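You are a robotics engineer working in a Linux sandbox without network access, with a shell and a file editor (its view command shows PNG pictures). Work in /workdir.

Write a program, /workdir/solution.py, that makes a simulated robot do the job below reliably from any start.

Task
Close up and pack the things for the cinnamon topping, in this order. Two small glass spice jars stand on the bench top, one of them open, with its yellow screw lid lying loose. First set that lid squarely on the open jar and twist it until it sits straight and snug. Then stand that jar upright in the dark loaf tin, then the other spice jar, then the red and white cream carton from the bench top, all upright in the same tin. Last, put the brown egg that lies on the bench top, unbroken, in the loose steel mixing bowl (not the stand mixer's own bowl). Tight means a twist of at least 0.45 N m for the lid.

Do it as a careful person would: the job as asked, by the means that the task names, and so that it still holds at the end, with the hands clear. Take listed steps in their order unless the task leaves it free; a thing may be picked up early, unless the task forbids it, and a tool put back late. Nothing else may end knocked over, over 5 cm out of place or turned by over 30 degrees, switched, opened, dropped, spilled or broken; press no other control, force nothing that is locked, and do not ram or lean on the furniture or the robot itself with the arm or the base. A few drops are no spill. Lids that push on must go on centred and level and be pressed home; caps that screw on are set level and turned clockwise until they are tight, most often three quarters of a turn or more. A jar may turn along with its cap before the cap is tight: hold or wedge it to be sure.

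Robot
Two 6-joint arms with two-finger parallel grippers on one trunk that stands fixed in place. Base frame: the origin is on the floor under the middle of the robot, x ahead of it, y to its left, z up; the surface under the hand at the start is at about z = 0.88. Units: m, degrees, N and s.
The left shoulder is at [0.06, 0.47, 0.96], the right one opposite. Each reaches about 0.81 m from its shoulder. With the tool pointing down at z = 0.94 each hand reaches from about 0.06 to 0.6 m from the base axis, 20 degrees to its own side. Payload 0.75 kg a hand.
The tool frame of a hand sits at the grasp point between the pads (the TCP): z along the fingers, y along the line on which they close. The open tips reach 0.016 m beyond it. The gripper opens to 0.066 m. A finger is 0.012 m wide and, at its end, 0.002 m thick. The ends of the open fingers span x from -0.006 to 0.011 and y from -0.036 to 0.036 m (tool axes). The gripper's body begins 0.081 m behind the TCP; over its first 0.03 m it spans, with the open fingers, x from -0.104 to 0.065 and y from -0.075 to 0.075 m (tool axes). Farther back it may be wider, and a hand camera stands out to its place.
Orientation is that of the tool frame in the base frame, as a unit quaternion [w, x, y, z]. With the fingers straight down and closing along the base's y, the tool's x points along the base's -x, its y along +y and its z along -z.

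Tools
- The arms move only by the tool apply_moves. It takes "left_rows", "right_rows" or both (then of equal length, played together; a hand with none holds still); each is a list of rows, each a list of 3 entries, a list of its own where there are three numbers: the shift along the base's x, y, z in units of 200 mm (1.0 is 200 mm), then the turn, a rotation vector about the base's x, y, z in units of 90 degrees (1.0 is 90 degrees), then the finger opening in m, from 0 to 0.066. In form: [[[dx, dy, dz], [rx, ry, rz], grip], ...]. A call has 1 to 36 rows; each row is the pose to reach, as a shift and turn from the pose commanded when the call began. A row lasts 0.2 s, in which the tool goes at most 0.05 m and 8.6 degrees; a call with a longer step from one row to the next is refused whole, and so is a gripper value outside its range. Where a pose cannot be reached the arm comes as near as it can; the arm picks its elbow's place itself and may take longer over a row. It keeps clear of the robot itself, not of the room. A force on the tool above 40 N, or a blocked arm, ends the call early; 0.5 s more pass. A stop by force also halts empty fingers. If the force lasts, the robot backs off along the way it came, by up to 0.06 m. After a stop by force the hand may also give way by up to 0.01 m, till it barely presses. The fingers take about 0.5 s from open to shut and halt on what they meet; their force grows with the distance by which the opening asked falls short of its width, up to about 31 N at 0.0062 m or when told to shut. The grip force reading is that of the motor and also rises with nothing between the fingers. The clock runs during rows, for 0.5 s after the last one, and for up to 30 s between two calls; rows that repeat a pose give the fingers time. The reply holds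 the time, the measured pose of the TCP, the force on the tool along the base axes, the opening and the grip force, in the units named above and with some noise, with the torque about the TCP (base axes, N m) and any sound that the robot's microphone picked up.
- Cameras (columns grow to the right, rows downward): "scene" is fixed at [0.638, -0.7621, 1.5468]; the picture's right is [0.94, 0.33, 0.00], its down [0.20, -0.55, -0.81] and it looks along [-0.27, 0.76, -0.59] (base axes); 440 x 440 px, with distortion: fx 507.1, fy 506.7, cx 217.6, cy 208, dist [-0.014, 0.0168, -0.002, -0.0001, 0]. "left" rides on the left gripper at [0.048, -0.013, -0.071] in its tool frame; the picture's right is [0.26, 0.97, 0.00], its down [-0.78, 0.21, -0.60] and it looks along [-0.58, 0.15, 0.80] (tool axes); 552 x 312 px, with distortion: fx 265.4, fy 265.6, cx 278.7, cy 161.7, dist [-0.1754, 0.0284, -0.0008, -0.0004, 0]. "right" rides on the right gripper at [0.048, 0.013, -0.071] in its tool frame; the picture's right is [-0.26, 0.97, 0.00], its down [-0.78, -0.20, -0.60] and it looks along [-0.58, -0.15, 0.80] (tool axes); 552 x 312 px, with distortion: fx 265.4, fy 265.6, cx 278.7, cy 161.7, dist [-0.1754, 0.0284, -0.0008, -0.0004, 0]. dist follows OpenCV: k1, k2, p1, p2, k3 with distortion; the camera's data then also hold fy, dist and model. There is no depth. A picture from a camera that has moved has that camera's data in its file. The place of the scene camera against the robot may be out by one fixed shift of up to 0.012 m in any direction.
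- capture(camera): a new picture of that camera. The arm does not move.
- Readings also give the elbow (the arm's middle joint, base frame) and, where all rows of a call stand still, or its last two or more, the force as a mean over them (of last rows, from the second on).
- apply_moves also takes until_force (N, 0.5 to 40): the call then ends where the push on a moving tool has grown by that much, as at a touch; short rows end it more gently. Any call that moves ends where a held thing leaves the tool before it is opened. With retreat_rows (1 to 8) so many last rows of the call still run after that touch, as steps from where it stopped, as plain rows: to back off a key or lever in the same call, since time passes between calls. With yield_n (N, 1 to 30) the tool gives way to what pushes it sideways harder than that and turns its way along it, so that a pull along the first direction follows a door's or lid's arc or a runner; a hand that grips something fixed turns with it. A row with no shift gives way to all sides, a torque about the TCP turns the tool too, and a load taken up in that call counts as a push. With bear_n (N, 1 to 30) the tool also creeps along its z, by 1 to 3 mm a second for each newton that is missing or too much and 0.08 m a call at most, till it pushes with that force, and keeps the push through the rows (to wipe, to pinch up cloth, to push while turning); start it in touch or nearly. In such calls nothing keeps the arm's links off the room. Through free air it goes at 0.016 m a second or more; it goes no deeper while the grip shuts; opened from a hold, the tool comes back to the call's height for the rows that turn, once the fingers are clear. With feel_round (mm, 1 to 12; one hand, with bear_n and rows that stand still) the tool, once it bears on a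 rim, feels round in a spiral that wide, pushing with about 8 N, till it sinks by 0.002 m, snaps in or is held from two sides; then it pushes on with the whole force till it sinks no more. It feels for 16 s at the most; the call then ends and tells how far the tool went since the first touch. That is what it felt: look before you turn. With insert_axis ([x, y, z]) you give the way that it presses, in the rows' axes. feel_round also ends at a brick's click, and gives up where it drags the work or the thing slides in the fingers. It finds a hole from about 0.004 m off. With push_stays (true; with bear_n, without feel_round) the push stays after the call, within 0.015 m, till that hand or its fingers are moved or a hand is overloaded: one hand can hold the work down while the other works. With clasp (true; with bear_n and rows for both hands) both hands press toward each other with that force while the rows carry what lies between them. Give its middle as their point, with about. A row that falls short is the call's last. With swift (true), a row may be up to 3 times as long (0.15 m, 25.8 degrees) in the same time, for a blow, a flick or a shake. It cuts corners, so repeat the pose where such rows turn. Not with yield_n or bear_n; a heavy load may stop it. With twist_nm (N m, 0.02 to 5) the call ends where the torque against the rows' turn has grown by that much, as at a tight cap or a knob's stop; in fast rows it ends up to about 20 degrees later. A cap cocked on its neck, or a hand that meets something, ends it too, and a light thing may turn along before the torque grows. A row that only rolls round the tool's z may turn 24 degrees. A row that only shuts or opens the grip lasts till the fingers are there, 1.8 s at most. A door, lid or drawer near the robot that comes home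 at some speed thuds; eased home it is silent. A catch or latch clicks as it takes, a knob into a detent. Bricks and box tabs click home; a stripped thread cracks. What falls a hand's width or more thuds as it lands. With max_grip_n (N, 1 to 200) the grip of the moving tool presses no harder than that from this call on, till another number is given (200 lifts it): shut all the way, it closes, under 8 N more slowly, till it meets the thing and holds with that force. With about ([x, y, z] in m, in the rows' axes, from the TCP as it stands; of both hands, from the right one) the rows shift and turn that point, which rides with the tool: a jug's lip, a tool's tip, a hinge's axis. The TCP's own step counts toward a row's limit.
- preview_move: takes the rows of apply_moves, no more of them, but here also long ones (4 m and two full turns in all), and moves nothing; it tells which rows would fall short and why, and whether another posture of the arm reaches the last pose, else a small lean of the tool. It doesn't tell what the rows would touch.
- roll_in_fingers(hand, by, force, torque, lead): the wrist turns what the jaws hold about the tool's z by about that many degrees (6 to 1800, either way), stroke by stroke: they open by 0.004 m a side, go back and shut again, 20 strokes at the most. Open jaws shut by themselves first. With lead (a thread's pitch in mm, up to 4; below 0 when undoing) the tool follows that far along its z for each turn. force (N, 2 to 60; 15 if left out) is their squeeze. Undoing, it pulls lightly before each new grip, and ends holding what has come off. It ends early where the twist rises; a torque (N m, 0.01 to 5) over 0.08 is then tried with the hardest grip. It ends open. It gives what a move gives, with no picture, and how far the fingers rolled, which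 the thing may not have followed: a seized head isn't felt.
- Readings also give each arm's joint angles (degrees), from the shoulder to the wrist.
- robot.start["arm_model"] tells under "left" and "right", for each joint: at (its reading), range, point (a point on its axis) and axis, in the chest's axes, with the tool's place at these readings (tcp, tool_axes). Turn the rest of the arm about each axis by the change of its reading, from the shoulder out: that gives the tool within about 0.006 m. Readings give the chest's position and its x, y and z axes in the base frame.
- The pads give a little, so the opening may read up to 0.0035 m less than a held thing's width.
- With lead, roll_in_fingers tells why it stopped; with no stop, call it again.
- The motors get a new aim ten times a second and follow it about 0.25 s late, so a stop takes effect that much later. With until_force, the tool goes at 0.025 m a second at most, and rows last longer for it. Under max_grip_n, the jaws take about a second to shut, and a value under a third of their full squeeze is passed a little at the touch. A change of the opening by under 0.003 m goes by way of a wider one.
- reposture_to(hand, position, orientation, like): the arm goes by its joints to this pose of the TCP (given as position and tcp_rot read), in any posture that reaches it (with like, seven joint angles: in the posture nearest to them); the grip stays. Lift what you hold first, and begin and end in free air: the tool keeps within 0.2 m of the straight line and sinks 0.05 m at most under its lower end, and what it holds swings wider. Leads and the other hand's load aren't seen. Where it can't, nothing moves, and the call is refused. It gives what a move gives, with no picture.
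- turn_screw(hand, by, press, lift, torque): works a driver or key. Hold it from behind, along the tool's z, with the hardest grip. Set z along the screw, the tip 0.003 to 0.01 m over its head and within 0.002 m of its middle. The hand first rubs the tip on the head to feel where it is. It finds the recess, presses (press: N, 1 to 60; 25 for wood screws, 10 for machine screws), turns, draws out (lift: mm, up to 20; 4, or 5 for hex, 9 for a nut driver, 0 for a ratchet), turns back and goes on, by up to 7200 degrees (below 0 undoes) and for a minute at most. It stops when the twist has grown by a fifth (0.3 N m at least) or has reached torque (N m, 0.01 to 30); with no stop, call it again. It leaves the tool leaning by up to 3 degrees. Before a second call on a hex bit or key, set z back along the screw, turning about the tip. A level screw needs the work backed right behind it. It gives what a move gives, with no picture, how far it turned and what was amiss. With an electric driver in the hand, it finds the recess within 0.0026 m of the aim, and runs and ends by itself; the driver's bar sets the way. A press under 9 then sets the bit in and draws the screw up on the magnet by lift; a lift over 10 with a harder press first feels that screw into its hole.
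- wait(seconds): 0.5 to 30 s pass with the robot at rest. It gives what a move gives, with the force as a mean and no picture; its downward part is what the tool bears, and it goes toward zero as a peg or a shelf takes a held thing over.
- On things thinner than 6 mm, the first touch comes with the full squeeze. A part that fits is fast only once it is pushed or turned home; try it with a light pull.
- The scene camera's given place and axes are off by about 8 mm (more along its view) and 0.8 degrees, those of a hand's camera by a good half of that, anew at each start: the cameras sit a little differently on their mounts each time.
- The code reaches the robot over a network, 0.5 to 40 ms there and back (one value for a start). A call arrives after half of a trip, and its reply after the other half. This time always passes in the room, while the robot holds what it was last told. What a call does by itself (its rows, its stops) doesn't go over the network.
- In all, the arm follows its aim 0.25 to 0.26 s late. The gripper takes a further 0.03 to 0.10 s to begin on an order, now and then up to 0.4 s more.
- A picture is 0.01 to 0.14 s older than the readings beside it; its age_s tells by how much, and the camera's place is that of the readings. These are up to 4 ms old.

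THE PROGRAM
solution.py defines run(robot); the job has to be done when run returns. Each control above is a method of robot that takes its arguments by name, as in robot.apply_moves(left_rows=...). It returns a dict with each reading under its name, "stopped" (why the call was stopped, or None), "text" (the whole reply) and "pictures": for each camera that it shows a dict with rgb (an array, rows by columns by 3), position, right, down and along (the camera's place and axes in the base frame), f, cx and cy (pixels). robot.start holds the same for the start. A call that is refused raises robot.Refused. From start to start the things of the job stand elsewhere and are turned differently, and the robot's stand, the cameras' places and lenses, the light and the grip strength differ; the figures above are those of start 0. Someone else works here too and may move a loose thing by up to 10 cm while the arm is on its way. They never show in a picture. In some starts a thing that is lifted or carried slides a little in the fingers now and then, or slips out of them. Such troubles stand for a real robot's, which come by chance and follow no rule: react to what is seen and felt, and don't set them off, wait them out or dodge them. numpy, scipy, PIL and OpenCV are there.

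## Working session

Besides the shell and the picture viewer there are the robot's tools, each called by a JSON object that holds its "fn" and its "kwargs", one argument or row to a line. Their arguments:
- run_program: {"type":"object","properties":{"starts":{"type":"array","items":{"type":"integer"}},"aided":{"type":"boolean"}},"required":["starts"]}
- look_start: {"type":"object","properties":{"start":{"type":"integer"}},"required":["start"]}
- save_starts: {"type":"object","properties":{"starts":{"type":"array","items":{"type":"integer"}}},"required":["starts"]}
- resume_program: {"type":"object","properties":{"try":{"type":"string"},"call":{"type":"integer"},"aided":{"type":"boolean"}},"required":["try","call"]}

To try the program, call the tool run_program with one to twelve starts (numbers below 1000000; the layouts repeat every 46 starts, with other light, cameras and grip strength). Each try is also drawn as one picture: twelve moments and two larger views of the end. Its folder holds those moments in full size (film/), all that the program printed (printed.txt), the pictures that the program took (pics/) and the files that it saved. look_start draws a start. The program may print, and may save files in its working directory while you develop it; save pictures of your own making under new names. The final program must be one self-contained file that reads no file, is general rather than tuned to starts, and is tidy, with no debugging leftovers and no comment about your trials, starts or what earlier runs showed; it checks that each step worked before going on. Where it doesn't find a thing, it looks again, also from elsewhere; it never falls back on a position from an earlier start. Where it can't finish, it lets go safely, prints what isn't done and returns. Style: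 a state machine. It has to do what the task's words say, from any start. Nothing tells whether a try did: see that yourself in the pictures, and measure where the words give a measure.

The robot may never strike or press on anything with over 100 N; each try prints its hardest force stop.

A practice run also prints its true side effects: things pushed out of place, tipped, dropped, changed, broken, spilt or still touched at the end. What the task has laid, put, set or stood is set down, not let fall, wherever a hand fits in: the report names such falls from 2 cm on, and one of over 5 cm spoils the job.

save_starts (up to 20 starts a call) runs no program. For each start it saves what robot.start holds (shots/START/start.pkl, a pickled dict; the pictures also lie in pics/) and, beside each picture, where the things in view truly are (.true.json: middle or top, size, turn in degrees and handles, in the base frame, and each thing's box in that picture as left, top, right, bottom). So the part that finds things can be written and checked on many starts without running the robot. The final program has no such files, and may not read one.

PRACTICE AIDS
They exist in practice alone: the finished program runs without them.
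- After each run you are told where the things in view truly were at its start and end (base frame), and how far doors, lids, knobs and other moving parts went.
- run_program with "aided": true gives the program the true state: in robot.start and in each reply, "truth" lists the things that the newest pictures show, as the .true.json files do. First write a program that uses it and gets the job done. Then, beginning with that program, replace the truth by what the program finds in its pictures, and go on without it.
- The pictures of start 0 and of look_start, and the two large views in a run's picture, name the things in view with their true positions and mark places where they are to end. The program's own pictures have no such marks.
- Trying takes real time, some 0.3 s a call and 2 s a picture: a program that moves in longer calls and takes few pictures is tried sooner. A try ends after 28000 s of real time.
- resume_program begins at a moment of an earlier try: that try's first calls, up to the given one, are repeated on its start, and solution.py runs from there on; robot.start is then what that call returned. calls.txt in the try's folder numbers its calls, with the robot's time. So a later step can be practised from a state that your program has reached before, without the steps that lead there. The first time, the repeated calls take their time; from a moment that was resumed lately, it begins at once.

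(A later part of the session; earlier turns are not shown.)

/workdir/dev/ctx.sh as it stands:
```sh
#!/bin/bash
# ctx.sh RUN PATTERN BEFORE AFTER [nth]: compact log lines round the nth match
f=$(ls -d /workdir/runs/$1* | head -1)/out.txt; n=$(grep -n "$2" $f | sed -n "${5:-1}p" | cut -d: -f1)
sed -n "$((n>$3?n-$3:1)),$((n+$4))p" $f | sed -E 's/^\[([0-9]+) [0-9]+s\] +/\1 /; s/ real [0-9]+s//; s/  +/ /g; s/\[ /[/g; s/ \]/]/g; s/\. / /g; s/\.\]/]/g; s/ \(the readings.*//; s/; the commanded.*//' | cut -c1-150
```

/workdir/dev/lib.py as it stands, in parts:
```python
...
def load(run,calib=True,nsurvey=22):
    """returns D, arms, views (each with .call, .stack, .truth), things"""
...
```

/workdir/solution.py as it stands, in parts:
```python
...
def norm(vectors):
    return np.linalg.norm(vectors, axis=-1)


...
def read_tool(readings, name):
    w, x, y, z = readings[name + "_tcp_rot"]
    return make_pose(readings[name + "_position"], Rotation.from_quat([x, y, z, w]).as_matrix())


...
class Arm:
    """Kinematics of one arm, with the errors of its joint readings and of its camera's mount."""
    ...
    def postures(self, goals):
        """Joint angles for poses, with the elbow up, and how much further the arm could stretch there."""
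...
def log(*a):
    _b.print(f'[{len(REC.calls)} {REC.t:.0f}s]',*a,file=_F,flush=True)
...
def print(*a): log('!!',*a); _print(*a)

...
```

View /workdir/runs/023_start18/film.png

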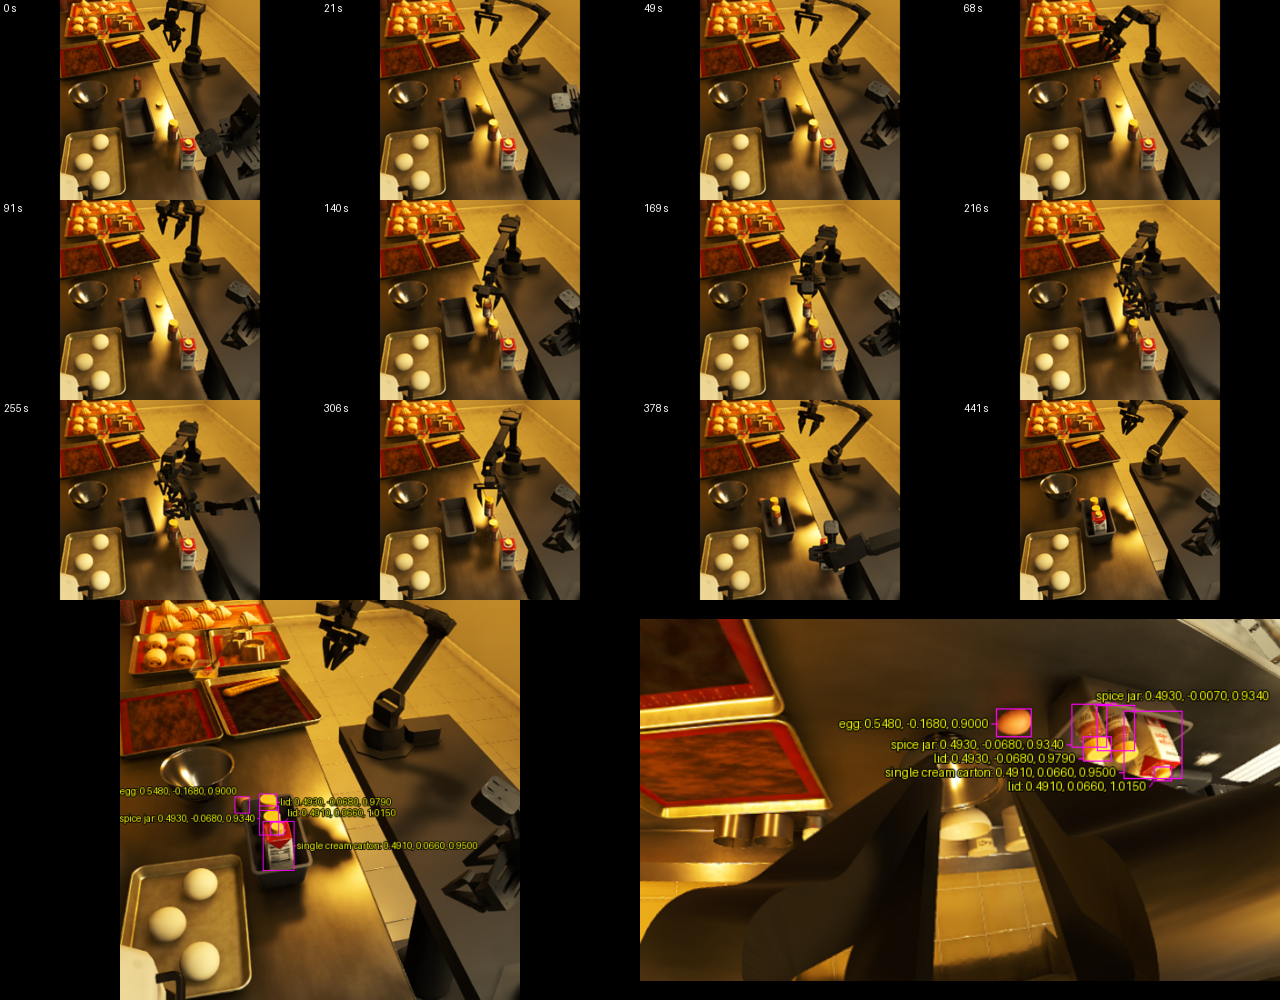

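```bash
cd /workdir && dev/ctx.sh 023_start13 'Setback' 14 40 1; echo -----; dev/ctx.sh 023_start21 'no way to' 25 45 1
```

```text
138 grip r 0.0 w 0.0422 32.8 [0.3429 -0.1612 0.9484] 
139 r [0.3422 -0.1641 1.0352] err [0.3 -0.1 -2.2] 0.2 F [-0 1 -13] w 0.0422 
139 == carry open jar
140 truth spice jar [0.341, -0.164, 1.017] -4.0 0
140 truth lid [0.341, -0.164, 1.061] 9.0 0
140 load open jar [140] w 0.0422 slid(tool) [1.7 0.8 -0.6] [-0 -1.6 -0] [0.3409 -0.1638 0.9665] tilt2 s0.39 
141 track tin [141] d [1 0 0] 0.63 wide [1 1 1] 0.58
142 r [0.4934 -0.0202 1.0341] err [-0.3 0.4 -1.1] 0.6 F [-24 -24 -13] w 0.0422 
143 truth spice jar [0.492, -0.02, 1.016] -4.0 3
143 truth lid [0.493, -0.018, 1.061] 8.0 3
143 load open jar [143] w 0.0422 slid(tool) [-1.2 -0.5 0.6] [-0 2.9 0] [0.4903 -0.024 0.9656] tilt3 s0.47 
144 track tin [144] d [1 0 0] 0.63 wide [1 1 0] 0.56
144 == set_down open jar
145 r [0.4934 -0.023 1.0328] err [1.5 -0.9 -1.4] 8.0 F [-22 -21 -12] w 0.0422 stopped in row 3 (right hand): the force on the tool passed its limit at
145 !! Setback in set_down: the right arm was stopped: stopped in row 3 (right hand): the force on the tool passed its limit at 40 N
145 == recover open jar
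145 == carry open jar
146 truth spice jar [0.492, -0.023, 1.015] 3.0 2
146 truth lid [0.492, -0.021, 1.06] 16.0 2
146 load open jar [146] w 0.0422 slid(tool) [-0.1 0.2 -0.3] [0 0.4 0] [0.4912 -0.0264 0.9645] tilt3 s0.46 
147 track tin [147] d [1 -0 -0] 0.63 wide [1 1 0] 0.58
147 == set_down open jar
148 r [0.4918 -0.0222 1.0413] err [-0.3 0 8.4] 2.4 F [-22 -20 -13] w 0.0422 stopped in row 3 (right hand): the force on the tool passed its limit at 4
148 !! Setback in set_down: the right arm was stopped: stopped in row 3 (right hand): the force on the tool passed its limit at 40 N
148 == recover open jar
148 == carry open jar
149 truth spice jar [0.491, -0.021, 1.023] 8.0 1
149 truth lid [0.49, -0.021, 1.068] 21.0 1
149 load open jar [149] w 0.0422 slid(tool) [0 0.1 -0.2] [-0 -0.3 -0] [0.4917 -0.0233 0.973] tilt1 s0.42 
150 track tin [150] d [2 -0 -1] 0.64 wide [1 1 0] 0.57
150 == set_down open jar
151 r [0.4918 -0.0221 1.0536] err [-0.4 -0.1 12.3] 1.5 F [-26 -22 -14] w 0.0422 
152 r [0.4931 -0.0213 1.0433] err [0.9 0.8 2] 0.3 F [-3 -2 2] w 0.0422 
153 r [0.4927 -0.0229 0.9792] err [0.4 -0.8 -2.5] 0.2 F [12 11 -4] w 0.0422 
154 r [0.4911 -0.0216 0.9694] err [-1.2 0.5 -0.3] 0.2 F [15 13 4] w 0.0422 
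155 r [0.4932 -0.022 0.9521] err [1 0 3.3] 0.2 F [6 7 9] w 0.0422 press 
156 r [0.495 -0.0194 0.9515] err [2.7 2.7 7.8] 1.2 F [17 14 14] w 0.0422 press 
158 grip r 0.0562 w 0.0561 0.1 [0.4945 -0.0194 0.9533] 
159 r [0.4948 -0.0189 1.0314] err [0.3 0.4 3.1] 0.4 F [-25 -22 -11] w 0.0561 
159 == review open jar
160 truth spice jar [0.493, -0.018, 0.934] 10.0 0
160 truth lid [0.493, -0.018, 0.979] 23.0 0
161 r [0.2697 -0.3807 1.1703] err [-0.3 -0.7 0.2] 0.6 F [7 1 8] w 0.0561 
163 track open jar [163] d [0 1 1] 0.50 wide [2 4 -1] 0.49
163 stays egg True 0.55
163 == choose open jar
163 == pick other jar
163 plan left cost 6.5 lean 30 h 0.068 q [52 3 113 8 34 -14] goal [0.4917 0.0431 0.8834]
164 l [0.3069 0.1463 1.0087] err [1.8 0.8 -3.6] 0.7 F [2 1 6] w 0.063 
165 sight other jar [165] d [-0 0.6 1.8] [0.3238 0.1137 0.8812] tilt0 s0.72 
166 l [0.3045 0.1467 1.0148] err [-0.5 0.5 0.7] 0.1 F [2 -0 -8] w 0.063 
167 l [0.3215 0.1176 0.9582] err [0.7 -1.3 -1.3] 0.2 F [-7 9 0] w 0.063 
168 l [0.3243 0.114 0.9504] err [0.6 0.3 1.2] 0.3 F [-1 5 3] w 0.063 
169 grip l 0.0 w 0.0422 33.3 [0.3242 0.1139 0.9502] 
170 l [0.3226 0.113 1.0359] err [-1.3 -0.1 -1.5] 0.1 F [1 0 -11] w 0.0422 
-----
66 == review open jar
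67 truth spice jar [0.34, -0.047, 0.93] 123.0 0
68 r [0.2698 -0.3798 1.1701] err [-0.2 0.2 0.1] 0.4 F [8 2 8] w 0.0563 
70 track open jar [67, 69, 70] d [1 -0 -1] 0.65 wide [1 -1 -2] 0.63
70 == choose open jar
70 == find_neck lid
71 r [0.3405 -0.0458 1.0136] err [-1.4 -0.8 -3.8] 0.5 F [-8 -14 -4] w 0.0593 
72 sight open jar [72] d [0.4 -1.3 -2.9] [0.3424 -0.0463 0.8786] tilt0 s0.59 
72 == pick lid
72 plan right cost 12.4 lean 0 h 0.022 q [49 25 86 0 70 -11] goal [0.342 -0.045 0.9705]
73 r [0.363 -0.1216 0.9681] err [1.5 0.7 4.6] 0.6 F [1 1 6] w 0.0593 
74 sight lid [74] d [-0.4 2.1 -0.2] [0.3612 -0.1202 0.8812] tilt0 s0.67 
75 r [0.3604 -0.1194 0.9628] err [-0.8 0.8 -0.4] 0.1 F [3 2 7] w 0.0593 
76 r [0.3622 -0.1217 0.9136] err [1 -1.5 -1.7] 0.5 F [2 4 7] w 0.0593 
77 r [0.3602 -0.1198 0.9031] err [-1 0.3 -0.2] 0.5 F [4 3 6] w 0.0593 
78 grip r 0.0 w 0.0372 33.0 [0.36 -0.1199 0.902] 
79 r [0.3613 -0.121 1.0271] err [-0.3 1.3 0.7] 0.1 F [-2 -2 -10] w 0.0372 
79 == carry lid
80 truth lid [0.359, -0.12, 1.014] -93.0 0
80 load lid [80] w 0.0372 slid(tool) [-0.6 2.4 0.4] [0 -0.2 0] [0.3597 -0.1189 1.006] tilt0 s0.63 
81 track open jar [81] d [2 2 4] 0.52 wide [4 -8 3] 0.51
82 r [0.3445 -0.0484 1.0254] err [0.5 -0.1 -1.7] 0.2 F [-14 -25 -10] w 0.0372 
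83 truth lid [0.341, -0.047, 1.013] -92.0 0
83 load lid [83] w 0.0372 slid(tool) [0 0.2 0.2] [0 1.9 0] [0.3426 -0.0466 1.0041] tilt2 s0.64 
84 track open jar [84] d [2 -1 3] 0.52 wide [4 -9 4] 0.51
84 !! Setback in carry: there is no way to bring the lid to its place
84 == recover lid
84 == carry lid
85 load lid [85] w 0.0372 slid(tool) [-0 0.1 -0.1] [0 0.2 -0] [0.3426 -0.0465 1.0043] tilt2 s0.64 
86 track open jar [86] d [2 -0 3] 0.49 wide [2 -1 2] 0.49
86 !! Setback in carry: there is no way to bring the lid to its place
86 == recover lid
86 == carry lid
87 load lid [87] w 0.0372 slid(tool) [0 -0 -0.1] [-0 -0.1 0] [0.3426 -0.0465 1.0044] tilt2 s0.64 
88 track open jar [88] d [2 0 3] 0.49 wide [4 -9 2] 0.51
88 !! Setback in carry: there is no way to bring the lid to its place
88 == recover lid
88 == carry lid
89 load lid [89] w 0.0372 slid(tool) [-0.1 0 -0] [0 0 -0] [0.3426 -0.0464 1.0044] tilt2 s0.65 
91 r [0.3587 -0.1231 1.028] err [1.1 -0.5 2.6] 0.4 F [14 18 6] w 0.0372 
92 truth lid [0.357, -0.122, 1.015] -92.0 2
92 load lid [92] w 0.0372 slid(tool) [0.4 0.2 0.6] [-0 -3 -0] [0.3569 -0.1202 1.0064] tilt3 s0.63 
94 r [0.3569 -0.1509 1.027] err [-1.3 0.9 -1] 0.5 F [14 15 4] w 0.0372 
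95 truth lid [0.355, -0.15, 1.014] -92.0 1
95 load lid [95] w 0.0372 slid(tool) [-0.2 -0 -0.6] [0 2.3 0] [0.3548 -0.1492 1.006] tilt2 s0.63 
96 == set_down lid
97 r [0.3586 -0.1526 1.0268] err [0.8 -0.2 -0.2] 0.3 F [13 16 6] w 0.0372 
98 r [0.3574 -0.1531 0.9315] err [-0.4 -0.6 -1] 0.3 F [4 2 8] w 0.0372 
99 r [0.3577 -0.1527 0.9209] err [-0.1 -0.2 0.4] 0.3 F [3 3 6] w 0.0372 
100 r [0.3582 -0.1524 0.9022] err [0.4 0.1 2.7] 0.3 F [4 4 15] w 0.0372 press 
101 r [0.3592 -0.1518 0.9021] err [1.3 0.6 7.6] 0.4 F [2 3 20] w 0.0372 press 
103 grip r 0.051199999999999996 w 0.0512 0.1 [0.3592 -0.1515 0.9025] 
104 r [0.3585 -0.1509 0.9787] err [-0.6 0.6 1.2] 0.3 F [-2 -1 -9] w 0.0512 
104 == review lid
105 truth lid [0.356, -0.15, 0.889] -92.0 0
106 r [0.2693 -0.3806 1.1702] err [-0.7 -0.6 0.2] 0.5 F [9 4 7] w 0.0512 
108 track lid [105, 108] d [1 1 -1] 0.68 wide [1 0 0] 0.66
108 == choose lid
108 == find_neck lid
109 r [0.3436 -0.0456 1.0127] err [1.2 0.6 -1.9] 0.4 F [-6 -9 -2] w 0.0592 
110 sight open jar [110] d [-1.1 0.1 2.8] [0.3413 -0.0462 0.8814] tilt0 s0.61 
110 == pick lid
110 plan right cost 11.8 lean 0 h 0.022 q [47 20 93 0 67 2] goal [0.3424 -0.0463 0.9676]
111 r [0.3577 -0.1496 0.9626] err [1.8 0.4 -0.9] 0.4 F [-3 -0 3] w 0.0592 
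112 sight lid [112] d [1.4 0.7 0.6] [0.3574 -0.1493 0.8821] tilt0 s0.68 
113 r [0.3569 -0.1506 0.9166] err [-0.5 -1.3 0.5] 0.4 F [-0 -0 3] w 0.0592 
114 r [0.357 -0.1493 0.9051] err [-0.4 0 1.1] 0.2 F [2 1 5] w 0.0592 
115 grip r 0.0 w 0.0381 33.1 [0.3573 -0.1493 0.9049] 
116 r [0.3554 -0.1496 1.0246] err [-0.6 0.4 1] 0.4 F [-2 -2 -10] w 0.0381 
116 == carry lid
117 truth lid [0.353, -0.148, 1.009] -93.0 0
```

```bash
cd /workdir && cat src/p1_base.py
```

```text
"""Cap the open spice jar, pack both jars and the cream carton in the loaf tin, put the egg in the bowl.

The program first calibrates both arms from their own cameras, then finds the things by fitting their
known shapes to the pictures, and works through the job as a state machine in which every state
checks its result. All poses are true poses in the base frame unless they are called "read".
"""
import collections
import contextlib
import itertools

import cv2
import numpy as np
from scipy.spatial.transform import Rotation

HANDS = ("left", "right")
UP = np.array([0.0, 0.0, 1.0])
BENCH = 0.88
OPEN = 0.066
TABLE = 81


# ---------------------------------------------------------------------------------------------
# Geometry: a pose is a 4 x 4 matrix, and many helpers also take stacks of them
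# ---------------------------------------------------------------------------------------------

def turn(vector):
    return cv2.Rodrigues(np.asarray(vector, float))[0]


def turn_vector(matrix):
    return Rotation.from_matrix(matrix).as_rotvec()


def make_pose(position, axes=np.eye(3)):
    pose = np.zeros(np.broadcast_shapes(np.shape(position)[:-1], np.shape(axes)[:-2]) + (4, 4))
    pose[..., :3, :3], pose[..., :3, 3], pose[..., 3, 3] = axes, position, 1.0
    return pose


def nearest_rotation(matrix):
    u, _, vt = np.linalg.svd(matrix)
    return u @ vt


def tool_axes(heading, lean, roll=0.0):
    """Fingers leaning from straight down toward a heading, the hand camera on the trailing side."""
    return Rotation.from_euler("ZYZ", [heading, 180.0 - lean, roll], degrees=True).as_matrix()


def apply(pose, points):
    return np.asarray(points) @ pose[:3, :3].T + pose[:3, 3]


def shifted(pose, shift):
    return make_pose(pose[..., :3, 3] + shift, pose[..., :3, :3])


def backed(tool, distance):
    return shifted(tool, -distance * tool[..., :3, 2])


def yawed(degrees):
    return turn(UP * np.radians(degrees))


def difference(goal, pose):
    """The shift and the turn, along and about the base axes, that lead from pose to goal."""
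    return goal[:3, 3] - pose[:3, 3], turn_vector(goal[:3, :3] @ pose[:3, :3].T)


def between(start, end, step, step_degrees):
    """Evenly spaced poses after start, up to and with end."""
    shift, rotation = difference(end, start)
    count = int(np.ceil(max(norm(shift) / step, np.degrees(norm(rotation)) / step_degrees, 1e-6)))
    return [make_pose(start[:3, 3] + shift * k / count, turn(rotation * k / count) @ start[:3, :3])
            for k in range(1, count + 1)]


def norm(vectors):
    return np.linalg.norm(vectors, axis=-1)


def unit(vectors):
    return vectors / np.maximum(norm(vectors), 1e-12)[..., None]


def bearing(vector):
    return np.degrees(np.arctan2(vector[1], vector[0]))


def toward(heading):
    return np.array([np.cos(np.radians(heading)), np.sin(np.radians(heading)), 0.0])


def wrapped(degrees, period=360.0):
    return (degrees + period / 2) % period - period / 2


def ring(radius, height, count=36):
    angles = np.arange(count) * 2 * np.pi / count
    return np.stack([radius * np.cos(angles), radius * np.sin(angles), np.full(count, height)], 1)


# ---------------------------------------------------------------------------------------------
# The model of an arm and of its camera
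# ---------------------------------------------------------------------------------------------

def read_tool(readings, name):
    w, x, y, z = readings[name + "_tcp_rot"]
    return make_pose(readings[name + "_position"], Rotation.from_quat([x, y, z, w]).as_matrix())


def read_camera(picture):
    axes = np.stack([picture["right"], picture["down"], picture["along"]], 1)
    return make_pose(picture["position"], nearest_rotation(axes))


class Arm:
    """Kinematics of one arm, with the errors of its joint readings and of its camera's mount."""

    JOINTS = [0, 1, 3, 4, 5, 6]
    SLACK = 0.003
    ERROR_SPREAD = np.r_[np.radians([0.35, 0.35, 0.35, 1.8, 1.8, 2.5]), [0.003] * 3, np.radians([0.35] * 3)]

    def __init__(self, name, start):
        model, chest = start["arm_model"][name], np.array(start["chest position"])
        self.name = name
        self.zero = np.radians(model["at"])[self.JOINTS]
        self.limits = np.radians(model["range"])[self.JOINTS] + np.radians([3.0, -3.0])
        self.points = np.array(model["point"])[self.JOINTS] + chest
        self.axes = unit(np.array(model["axis"])[self.JOINTS])
        self.tool = make_pose(model["tcp"] + chest, nearest_rotation(np.array(model["tool_axes"]).T))
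        self.tool, self.axes, self.points = self.chain(np.zeros(6))
        self.zero = np.zeros(6)
        self.shoulder = self.points[1]
        self.mount = np.linalg.inv(read_tool(start, name)) @ read_camera(start["pictures"][name])
        self.errors = np.zeros(12)

    def chain(self, angles):
        """The tool's pose, and the axis and a point of each joint."""
        pose, axes, points = np.eye(4), [], []
        for axis, point, angle in zip(self.axes, self.points, angles - self.zero):
            axes.append(pose[:3, :3] @ axis)
            points.append(apply(pose, point))
            rotation = turn(axis * angle)
            pose = pose @ make_pose(point - rotation @ point, rotation)
        return pose @ self.tool, np.array(axes), np.array(points)

    def forward(self, angles):
        return self.chain(angles)[0]

    def postures(self, goals):
        """Joint angles for poses, with the elbow up, and how much further the arm could stretch there."""
        upper, lower = self.points[2] - self.shoulder, self.points[4] - self.points[2]
        axes = goals[..., :3, :3] @ self.tool[:3, :3].T
        wrist = goals[..., :3, 3] + axes @ (self.points[4] - self.tool[:3, 3]) - self.shoulder
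        a, b = norm(upper), norm(lower)
        c = np.clip(norm(wrist), 0.1, a + b - 1e-9)
        heading, rise = np.arctan2(wrist[..., 1], wrist[..., 0]), np.arcsin(unit(wrist)[..., 2])
        pitch = np.arctan2(upper[2], upper[0]) - rise - np.arccos((a * a + c * c - b * b) / (2 * a * c))
        forearm = np.arctan2(lower[2], lower[0]) - rise + np.arccos((b * b + c * c - a * a) / (2 * b * c))
        rest = Rotation.from_euler("YZ", -np.stack([forearm, heading], -1)).as_matrix() @ axes
        roll, bend = np.arctan2(rest[..., 1, 2], rest[..., 0, 2]), np.arccos(np.clip(rest[..., 2, 2], -1, 1))
        spin = np.arctan2(rest[..., 1, 0] - rest[..., 0, 1], rest[..., 0, 0] + rest[..., 1, 1]) - roll
        angles = np.stack([heading, pitch, forearm - pitch, roll, bend, wrapped(spin, 2 * np.pi)], -1)
        return angles * np.sign(self.axes.sum(1)), a + b - norm(wrist)

    def inverse(self, goal, near, strict=True):
        """The joint angles for a pose that are nearest to the given ones; None if it is out of reach."""
        angles, spare = self.postures(goal)
        flipped = angles * [1, 1, 1, 1, -1, 1] + [0, 0, 0, np.pi, 0, np.pi]
        angles = near + min((wrapped(option - near, 2 * np.pi) for option in (angles, flipped)), key=norm)
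        return angles if not strict or (spare > self.SLACK and self.leeway(angles) > 0) else None

    def leeway(self, angles):
        """How near the joints come to their limits."""
        return np.minimum(angles - self.limits[:, 0], self.limits[:, 1] - angles).min(-1)

    def correction(self, read_angles):
        """What turns a pose that is read at these joint angles into the true one."""
        return self.forward(read_angles + self.errors[:6]) @ np.linalg.inv(self.forward(read_angles))

    def mount_error(self):
        return make_pose(self.errors[6:9], turn(self.errors[9:]))


def ramp(values, low, high):
    return np.clip((values - low) / (high - low), 0.0, 1.0)


def colour_maps(rgb):
    """How well each pixel fits each colour. The tint is about zero for grey things in warm light."""
    red, green, blue = np.log(rgb + 8).transpose(2, 0, 1)
    tint, light = red - green - 0.29 * (green - blue) - 0.08, rgb[..., 0]
    clipped = 0.22 * ramp(light, 225, 252) * ramp(rgb[..., 1], 220, 195)
    return {"yellow": ramp(tint, -0.08, -0.18) * ramp(green - blue, 0.3, 0.55) * ramp(light, 50, 100),
            "brown": ramp(tint + clipped, 0.04, 0.16) * ramp(tint, 0.75, 0.55) * ramp(light, 80, 140),
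            "red": ramp(tint, 0.4, 0.7) * ramp(light, 25, 50)}


class View:
    """A picture of a hand camera, with the camera's true pose."""

    def __init__(self, picture, arm, read_angles, opening):
        self.arm, self.read_angles, self.opening = arm, read_angles, opening
        self.rgb = np.asarray(picture["rgb"])
        self.lens = np.array([[picture["f"], 0, picture["cx"]],
                              [0, picture.get("fy", picture["f"]), picture["cy"]], [0, 0, 1]])
        self.distortion = np.asarray(picture.get("dist", np.zeros(5)), float)
        self.read_pose = read_camera(picture)
        self.update()
        smooth = cv2.GaussianBlur(self.rgb.astype(np.float32), (0, 0), 0.7)
        self.channels = smooth @ np.float32([[0.4, 1.5, 0.0], [0.45, -1.5, 0.8], [0.15, 0.0, -0.8]])
        self.colours = colour_maps(smooth)
        self.fingers, self.other_hand = self.finger_mask(4), []

    def update(self):
        seat = self.arm.correction(self.read_angles) @ self.read_pose
        self.pose = seat @ self.arm.mount_error()
        self.position = self.pose[:3, 3]
        self.tool = seat @ np.linalg.inv(self.arm.mount)

    def project(self, points):
        """Pixels of points; those behind or far beside the camera land outside the picture."""
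        local = (np.asarray(points) - self.position) @ self.pose[:3, :3]
        flat = local[..., :2] / np.maximum(local[..., 2:], 1e-4)
        flat = flat * np.minimum(1.0, 2.5 / np.maximum(norm(flat), 1e-9))[..., None]
        x, y = flat[..., 0], flat[..., 1]
        k1, k2, p1, p2, k3 = self.distortion
        r2 = x * x + y * y
        radial = 1 + r2 * (k1 + r2 * (k2 + r2 * k3))
        u = x * radial + 2 * p1 * x * y + p2 * (r2 + 2 * x * x)
        v = y * radial + p1 * (r2 + 2 * y * y) + 2 * p2 * x * y
        return np.stack([u, v], -1) * np.diag(self.lens)[:2] + self.lens[:2, 2]

    def local_rays(self, pixels):
        flat = cv2.undistortPointsIter(np.asarray(pixels, float).reshape(-1, 1, 2), self.lens, self.distortion,
                                       None, None, (cv2.TERM_CRITERIA_COUNT, 40, 0)).reshape(-1, 2)
        return unit(np.c_[flat, np.ones(len(flat))])

    def at_height(self, pixels, height):
        """Where the rays through these pixels cross a level plane."""
        rays = self.local_rays(pixels) @ self.pose[:3, :3].T
        return self.position + rays * ((height - self.position[2]) / np.minimum(rays[:, 2], -1e-3))[:, None]

    def outline(self, points, margin=0):
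        """Mask of what the convex body with these points covers."""
        mask = np.zeros(self.rgb.shape[:2], np.uint8)
        hull = cv2.convexHull(np.round(self.project(points)).astype(np.int32))
        cv2.fillConvexPoly(mask, hull, 1)
        if margin:
            cv2.polylines(mask, [hull], True, 1, 2 * margin)
        return mask > 0

    def finger_mask(self, margin):
        gap = self.opening / 2 + 0.0015
        return np.any([self.outline(apply(self.tool, (block + [0, gap, 0]) * [1, side, 1]), margin)
                       for side in (-1, 1) for block in FINGER_BLOCKS], 0)

    def shows(self, pixels, blocked):
        """Which of the pixels lie in the picture and are not blocked."""
        spots = np.clip(np.round(pixels).astype(int), 2, np.array(blocked.shape[::-1]) - 3)
        return (norm(spots - pixels) < 1) & ~blocked[spots[..., 1], spots[..., 0]]

    def may_show(self, thing):
        return self.shows(self.project(apply(thing.pose, thing.shape.points)), self.fingers).mean() > 0.15

    def hidden(self, thing, others):
        """Mask of the fingers, and of the other hand and the other things where they stand before a thing."""
        mask = self.fingers.copy()
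        for points in self.other_hand:
            if norm(points.mean(0) - self.position) < norm(thing.middle() - self.position) - 0.02:
                mask |= self.outline(points, 8)
        for other in filter(self.may_show, others):
            points = apply(other.pose, other.shape.points)
            if other.holds(thing):
                mask |= self.outline(points) & ~self.outline(apply(other.pose, other.shape.parts[1].points))
            elif thing.holds(other) or norm(other.middle() - self.position) < norm(thing.middle() - self.position):
                mask |= self.outline(points, 2) & (thing.pose[2, 3] < points[:, 2].max() - 0.015)
        return mask


def finger_block(*sections):
    """Points of a piece of a finger, between sections of (z, lowest x, highest x, thickness)."""
    return np.array([[x, y, z] for z, x_low, x_high, thickness in np.linspace(*sections, 5)
                     for x in (x_low, x_high) for y in (0.0, thickness)])


FINGER_BLOCKS = [finger_block((0.016, -0.006, 0.006, 0.002), (-0.045, -0.019, 0.026, 0.020)),
                 finger_block((-0.045, -0.019, 0.026, 0.020), (-0.085, -0.030, 0.026, 0.035))]
```

```bash
cd /workdir && cat dev/t19.py | head -60; cat > dev/t28.py <<'E'
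import sys,glob,pickle,numpy as np
sys.path.insert(0,'.')
import solution as S
rows=[]
for d in sorted(glob.glob('runs/02[1-3]_start*')):
    try: L=pickle.load(open(d+'/log.pkl','rb'))
    except Exception as e: continue
    arms={n:S.Arm(n,L['start']) for n in S.HANDS}
    for i,(n,kw,r,st) in enumerate(L['calls']):
        if n!='apply_moves' or i<50: continue
        h='left' if 'left_rows' in kw else 'right'
        T=S.read_tool(r,h); q,sp=arms[h].postures(T)
        F=np.linalg.norm(r[h+'_wrist_force']); stop='limit' in (r['stopped'] or '')
        rows.append((float(sp),F,stop))
        if stop: print(d,i,h,T[:3,3].round(3),'spare',round(float(sp),4),np.degrees(q).round(0),st[2:5])
R=np.array(rows)
for lo,hi in zip([0,.008,.012,.016,.02,.025,.03,.04,.06,.1],[.008,.012,.016,.02,.025,.03,.04,.06,.1,1]):
    m=(R[:,0]>=lo)&(R[:,0]<hi)
    if m.any(): print(lo,hi,m.sum(),np.percentile(R[m,1],[50,90,100]).round(0),R[m,2].sum())
E
python3 dev/t28.py
```

```text
from lays import *
class FR: start=START
def mk(k):
    T,e=scene_of(k); room=Room(); room.edge=e; T['open jar']=T.pop('jar1'); T['other jar']=T.pop('jar2'); room.things=T
    return room
rd=dict(START); H={n:Hand(FR,n,rd) for n in HANDS}; L,R=H['left'],H['right']
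def desc(room,name,p):
    if p is None: return f'{name}: NONE'
    th=room.things[name]; a=th.pose@p.grasp; b=p.goal@p.grasp; S=gripper_spheres(GRIPS[th.shape].after)
    lean=np.degrees(np.arccos(-a[2,2])); sp=min(p.hand.arm.postures(a)[1],p.hand.arm.postures(p.way[-1])[1])
    return f"{name[:5]} {p.hand.name[0]} c{p.cost:.1f} L{lean:.0f}{'r' if a[2,0]>.01 else ''} h{p.grasp[2,3]*1000:.0f} up{(p.way[-1][2,3]-b[2,3])*1000:.0f}{'v' if len(p.way)>2 else ''} g{room.gaps(a,S,[name],False).min()*1000:.0f}/{room.gaps(b,S,[name],False).min()*1000:.0f} s{sp*1000:.0f}"
if __name__=='__main__':
  for k in (map(int,sys.argv[1:]) if sys.argv[1:] else range(34)):
    room=mk(k); t0=time.time(); out=[]
    p=plan_transfer(room,H.values(),'open jar',*capping_goals(room,L,R)); out.append(desc(room,'open jar',p))
    if p:
        room.things['open jar'].pose=p.goal; t,c=hold_options(room,L,p.goal[None,:3,3]); out.append(f'spot {p.goal[0,3]-room.edge:.3f},{p.goal[1,3]:.2f} h{bearing(t[0,:3,2]):.0f} c{c[0]:.1f}')
        p=plan_transfer(room,[R],'lid',*standing_goals(room,'lid',[p.goal[:3,3]+.089*UP],[0],skip=['open jar'])); out.append(desc(room,'lid',p))
    del room.things['lid']; room.things['open jar'].shape=JAR
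    for n in TIN_SLOTS:
        p=plan_transfer(room,H.values(),n,*tin_goals(room,n)); out.append(desc(room,n,p))
        if p: room.things[n].pose=p.goal
    c=pick_costs(room,R,'egg').min(); t,d,c2=plan_egg_release(room,R,np.array([0,0,.005]),room.things['bowl'])
    out.append(f"egg {c:.1f} d{norm((room.things['bowl'].pose[:3,3]-R.arm.shoulder)[:2]):.3f} drop{d} c{c2:.1f}")
    print(k,f'{time.time()-t0:.0f}s',' | '.join(out),flush=True)
runs/021_start0 250 right [ 0.651 -0.28   1.044] spare 0.0106 [ 17.  42.  33.   3.  80. 152.] ['g', 'run', 'travel']
runs/021_start0 253 right [ 0.652 -0.281  1.048] spare 0.0093 [ 17.  42.  31.   4.  80. 152.] ['g', 'run', 'travel']
runs/021_start0 266 right [ 0.65  -0.28   1.042] spare 0.0115 [ 17.  42.  34.   4.  79. 151.] ['g', 'run', 'travel']
runs/021_start5 251 right [ 0.632 -0.206  1.038] spare 0.0083 [  25.   44.   30.   -1.   79. -168.] ['g', 'run', 'travel']
runs/021_start5 262 right [ 0.632 -0.206  0.931] spare 0.01 [  25.   53.   32.   -0.   79. -168.] ['g', 'run', 'travel']
runs/022_start15 287 right [ 0.653 -0.231  1.051] spare 0.0092 [21. 43. 31.  2. 75. 86.] ['g', 'run', 'travel']
runs/022_start15 290 right [ 0.651 -0.234  1.064] spare 0.0097 [ 22.  41.  32.  -1.  75. 148.] ['g', 'run', 'travel']
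runs/022_start15 293 right [ 0.649 -0.235  1.073] spare 0.0124 [ 22.  39.  34.  -0.  73. 152.] ['g', 'run', 'travel']
runs/022_start15 336 right [ 0.653 -0.232  0.99 ] spare 0.0083 [  22.   48.   30.    1.   78. -167.] ['g', 'run', 'travel']
runs/022_start15 339 right [ 0.652 -0.232  1.   ] spare 0.0087 [  22.   47.   31.    1.   77. -167.] ['g', 'run', 'travel']
runs/023_start13 144 right [ 0.491 -0.021  1.034] spare 0.0187 [ 43.  40.  40.  12.  74. -27.] ['g', 'run', 'move']
runs/023_start13 147 right [ 0.49  -0.02   1.042] spare 0.0201 [ 42.  39.  41.  15.  73. -34.] ['g', 'run', 'move']
runs/023_start18 195 left [ 0.494 -0.003  1.009] spare 0.014 [48. 44. 36. -3. 72.  0.] ['g', 'run', 'move']
0 0.008 103 [24. 32. 40.] 0.0
0.008 0.012 80 [27. 36. 40.] 9.0
0.012 0.016 61 [30. 34. 39.] 2.0
0.016 0.02 34 [31. 35. 37.] 1.0
0.02 0.025 71 [26. 31. 35.] 1.0
0.025 0.03 50 [26. 33. 39.] 0.0
0.03 0.04 225 [24. 30. 36.] 0.0
0.04 0.06 538 [18. 28. 32.] 0.0
0.06 0.1 1018 [14. 23. 29.] 0.0
0.1 1 2362 [11. 18. 26.] 0.0
```

```bash
cd /workdir && cat dev/lays.py; cat dev/t27.py; cat dev/ed.py; cat dev/resume.py; dev/ctx.sh 023_start17 '== pick bowl' 3 75 1
```

```text
from lib import *
import json
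def layout(k):
    T={}
    for c in ('scene','left','right'):
        j=json.load(open(f'/workdir/shots/{k}/pics/000_{c}.true.json')); j=j if isinstance(j,list) else j.get('things',j)
        for t in j: T[(t['name'],tuple(t.get('centre',t.get('top'))))]=t
    return list(T.values())
START=pickle.load(open('/workdir/shots/0/start.pkl','rb'))
if __name__=='__main__':
    a=Arm('right',START); print(np.degrees(a.limits).T,a.points,a.tool,norm(a.points[2]-a.points[1]),norm(a.points[4]-a.points[2]),norm(a.tool[:3,3]-a.points[4]))
    import collections; C=collections.defaultdict(list)
    for k in range(34):
        L=layout(k); lid=[t for t in L if t['name']=='lid' and t['centre'][2]<.9]
        if not lid: print(k,'no lid'); continue
        e=lid[0]['centre'][0]-.06
        for t in L:
            if 'centre' in t and t['centre'][2]>.87: C[t['name']].append([t['centre'][0]-e,t['centre'][1],t['centre'][2]]+t.get('size',[0,0,0]))
    for n,v in C.items(): v=np.array(v); print(n,len(v),v[:,:3].min(0),v[:,:3].max(0),v[:,3:].max(0))
def scene_of(k):
    L=layout(k); g=lambda n:[t for t in L if t['name']==n]; P=lambda t,yaw=0:make_pose(list(t.get('centre',t.get('top'))[:2])+[.88],turn(UP*np.radians(yaw)))
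    lids=g('lid'); lid=[t for t in lids if t['centre'][2]<.9][0]; jars=sorted(g('spice jar'),key=lambda t:t['centre'][1])
    T=dict(lid=Thing(LID,P(lid)),jar1=Thing(OPEN_JAR,P(jars[0])),jar2=Thing(JAR,P(jars[1])),carton=Thing(CARTON,P(g('single cream carton')[0],g('single cream carton')[0]['yaw'])),
      egg=Thing(EGG,P(g('egg')[0],g('egg')[0]['yaw']+90)),tin=Thing(TIN,P(g('loaf tin')[0],g('loaf tin')[0]['yaw'])),bowl=Thing(BOWL,P((g('bowl')+g('steel mixing bowl')+[dict(centre=[lid['centre'][0]+.32,-.22])])[0])))
    return T,lid['centre'][0]-.06
from t19 import *
room=mk(0)
for d in np.arange(.58,.69,.01):
    b=Thing(BOWL,make_pose(R.arm.shoulder*[1,1,0]+d*toward(25)+.88*UP)); t,dr,c=plan_egg_release(room,R,np.array([0,0,.006]),b)
    print(f"{d:.2f} spare {R.arm.postures(t)[1]:.3f} drop {dr} cost {c:.1f} lean {np.degrees(np.arccos(-t[2,2])):.0f}",np.degrees(R.arm.postures(t)[0]).round(0))
B={}
for d in sorted(glob.glob('/workdir/runs/0[012]*')):
    try: D=pickle.load(open(d+'/log.pkl','rb')); b=[t for c in D['calls'][:50] for t in c[2].get('truth') or [] if t['name']=='steel mixing bowl'][0]
    except Exception: continue
    B[int(d.split('start')[-1])%46]=b['centre']
for k in range(34):
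    L=[t for t in layout(k) if t['name'] in('bowl','steel mixing bowl')]
    if L: B.setdefault(k,L[0].get('centre',L[0].get('top')))
pickle.dump(B,open('bowls.pkl','wb'))
for k,c in sorted(B.items()):
    room=mk(k); e=room.things['egg'].pose[:3,3]; print(k,room.edge.__round__(2),c[:2],f"d {norm((c-R.arm.shoulder)[:2]):.3f}",'egg',e[:2],f"{norm((e-c)[:2]):.3f}")
def sub(p,*pairs):
    p='/workdir/'+p; s=open(p).read()
    for a,b in zip(pairs[::2],pairs[1::2]):
        assert s.count(a)==1,(p,a,s.count(a)); s=s.replace(a,b)
    open(p,'w').write(s)
def cut(p,a,b,new):
    """replace from the start of a up to the start of b"""
    p='/workdir/'+p; s=open(p).read(); assert s.count(a)==1,(a,s.count(a)); i=s.index(a); j=s.index(b,i+1) if b else len(s)
    open(p,'w').write(s[:i]+new+s[j:])
"""resume.py RUN [CALL]: builds solution.py so that it goes on from that choose state"""
import sys,glob,pickle,base64,zlib,os
d=glob.glob(f'/workdir/runs/{sys.argv[1]}*')[0]; D=pickle.load(open(d+'/log.pkl','rb'))
if len(sys.argv)<3: print(d,sorted(D['saves'])); sys.exit()
k=int(sys.argv[2]); start={a:b for a,b in D['start'].items() if a!='truth'}
start['pictures']={h:{a:b for a,b in p.items() if a!='rgb'} for h,p in start['pictures'].items()}
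open('/workdir/dev/_res.py','w').write(f"_CALL={k}\n_RESUME={base64.b64encode(zlib.compress(pickle.dumps((D['saves'][k],start))))!r}\n")
os.system(f"/workdir/dev/b.sh 'dev/_res.py {' '.join(sys.argv[3:])}'"); print(os.path.basename(d),k)
210 track carton [209, 210] d [-2 1 -0] 0.69 wide [-2 1 0] 0.64
210 stays egg True 1.0
210 == choose carton
210 == pick bowl
210 plan right cost 6.4 lean 36 h 0.088 q [22 31 70 17 47 -66] goal [0.6357 -0.218 0.8795]
211 l [0.2694 0.382 1.1708] err [-0.6 2 0.8] 0.2 F [5 -3 3] w 0.066 
212 r [0.5829 -0.2204 1.0025] err [-1.1 -1.7 -5.7] 0.6 F [-18 -6 -4] w 0.0301 
213 sight bowl [213] d [-0.8 -0.1 3] [0.6899 -0.2214 0.8825] tilt0 s0.58 
214 r [0.5854 -0.217 1.0149] err [2.2 1.7 3.6] 0.7 F [2 -1 -9] w 0.0301 
215 r [0.5834 -0.2188 1.0121] err [0.2 -0.2 0.8] 0.3 F [21 7 -0] w 0.0301 
216 r [0.5977 -0.2026 0.9816] err [-1.3 0.7 1.3] 0.5 F [-18 -8 -2] w 0.0301 
217 r [0.6037 -0.1987 0.9712] err [-0.3 -0.4 0.6] 0.3 F [-18 -10 -1] w 0.0301 
218 grip r 0.0 w 0.0044 13.4 [0.606 -0.1978 0.972] 
218 == slide bowl
219 r [0.5533 -0.1944 0.9705] err [1.4 0 -1.5] 0.5 F [20 8 0] w 0.0044 
221 grip r 0.0184 w 0.0183 0.0 [0.5532 -0.1942 0.9706] 
222 r [0.5305 -0.2155 1.0095] err [-1.2 -0.9 -1.4] 0.4 F [16 9 -1] w 0.0183 
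222 == review bowl
223 truth steel mixing bowl [0.644, -0.212, 0.927] 99.0 0
224 r [0.2696 -0.3779 1.1721] err [-0.4 2.1 2.1] 0.3 F [9 2 8] w 0.0183 
226 track bowl [226] d [0 -1 3] 0.64 wide [1 -1 3] 0.62
226 stays egg True 0.84
226 == choose bowl
226 == pick egg
226 plan right cost 4.4 lean 12 h 0.025 q [13 35 69 10 70 -57] goal None
227 r [0.5677 -0.333 0.9728] err [-0.7 -0.9 -3.3] 0.5 F [-18 -4 -3] w 0.0653 
228 sight egg [228] d [-0.9 1.4 -1] [0.5733 -0.3143 0.8817] tilt0 s0.66 
229 r [0.5682 -0.331 0.9755] err [0.5 -0.2 0.4] 0.2 F [13 2 -3] w 0.0653 
230 r [0.5725 -0.3201 0.9214] err [0.2 -0.5 3.1] 0.6 F [2 1 6] w 0.0653 
231 r [0.5726 -0.3166 0.9033] err [-0.7 0.8 -3.3] 0.4 F [-12 -3 0] w 0.0653 
232 r [0.5728 -0.3168 0.9078] err [-0.5 0.6 1.2] 0.3 F [12 4 -5] w 0.0653 
233 grip r 0.0 w 0.0418 8.9 [0.5732 -0.3173 0.9085] 
234 r [0.5742 -0.3172 0.9239] err [1 0.1 0.4] 0.3 F [1 1 -9] w 0.0418 
234 == carry_egg egg
235 truth egg [0.578, -0.311, 0.915] 170.0 98
235 load egg [235] w 0.0418 slid(tool) [0.3 2.7 -1.2] [-0 1.3 0] [0.5724 -0.3145 0.8982] tilt1 s0.64 
237 r [0.6192 -0.2222 1.0354] err [-0.9 0 -2] 0.5 F [-18 -10 -6] w 0.0418 
238 truth egg [0.625, -0.218, 1.026] -98.0 137
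238 load egg [238] w 0.0418 slid(tool) [0.3 -1.2 -0.3] [-0 3.4 -0] [0.6342 -0.2214 1.0149] tilt42 s0.40 
239 track bowl [238, 239] d [5 2 2] 0.63 wide [5 1 1] 0.58
240 r [0.6202 -0.225 1.0375] err [0.7 -1.6 0.6] 0.1 F [4 2 7] w 0.0418 
241 r [0.6228 -0.2239 0.923] err [0.7 0.1 1.7] 0.3 F [-2 -2 4] w 0.0418 
242 r [0.6225 -0.2253 0.9145] err [1.1 -0.9 8.6] 1.0 F [-22 -11 4] w 0.0418 press 
244 grip r 0.055799999999999995 w 0.0557 0.0 [0.622 -0.2248 0.9146] 
245 r [0.6206 -0.2256 1.0436] err [0.4 -0.1 2.1] 0.2 F [10 5 -3] w 0.0559 
245 == review egg
246 truth egg [0.632, -0.223, 0.903] -51.0 98
246 truth steel mixing bowl [0.642, -0.217, 0.927] 101.0 0
247 r [0.2691 -0.3808 1.1681] err [-0.9 -0.7 -1.9] 0.6 F [6 6 8] w 0.0559 
249 track bowl [249] d [-2 -4 3] 0.65 wide [1 -3 0] 0.56
249 stays egg True 0.91
249 == choose egg
249 == pick bowl
249 plan right cost 2.3 lean 36 h 0.088 q [25 21 86 17 40 -65] goal [0.6906 -0.2214 0.8795]
250 r [0.5283 -0.2164 1.0071] err [-0.7 -1.1 -1.2] 0.4 F [-2 -1 5] w 0.0297 
251 sight bowl [251] d [2.3 -2.3 2.7] [0.6381 -0.2203 0.8822] tilt0 s0.57 
252 r [0.5316 -0.2153 1.0126] err [0.2 2.3 1.6] 0.3 F [-16 -6 -5] w 0.0297 
253 r [0.5478 -0.2021 0.9797] err [0.6 0 -0.3] 0.2 F [-15 -8 -1] w 0.0297 
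254 r [0.5517 -0.1973 0.9697] err [-0.5 -0.1 -0.5] 0.3 F [-14 -8 -0] w 0.0297 
255 grip r 0.0 w 0.0051 13.9 [0.5528 -0.1952 0.9707] 
255 == slide bowl
256 r [0.6053 -0.1959 0.9708] err [-0.2 0.3 0.1] 0.5 F [-21 -8 -3] w 0.0051 
258 grip r 0.0191 w 0.0189 0.0 [0.6053 -0.1958 0.971] 
259 r [0.5843 -0.2167 1.0109] err [-0.2 -0.7 -0.8] 0.2 F [15 8 -1] w 0.0189 
259 == review bowl
260 truth egg [0.685, -0.223, 0.903] -49.0 98
261 r [0.2699 -0.3794 1.1705] err [-0.2 0.6 0.5] 0.5 F [8 1 5] w 0.0189 
263 track bowl [263] d [-1 -1 1] 0.63 wide [1 0 0] 0.60
263 stays egg True 0.94
263 == choose bowl
263 !! The job is done.
```

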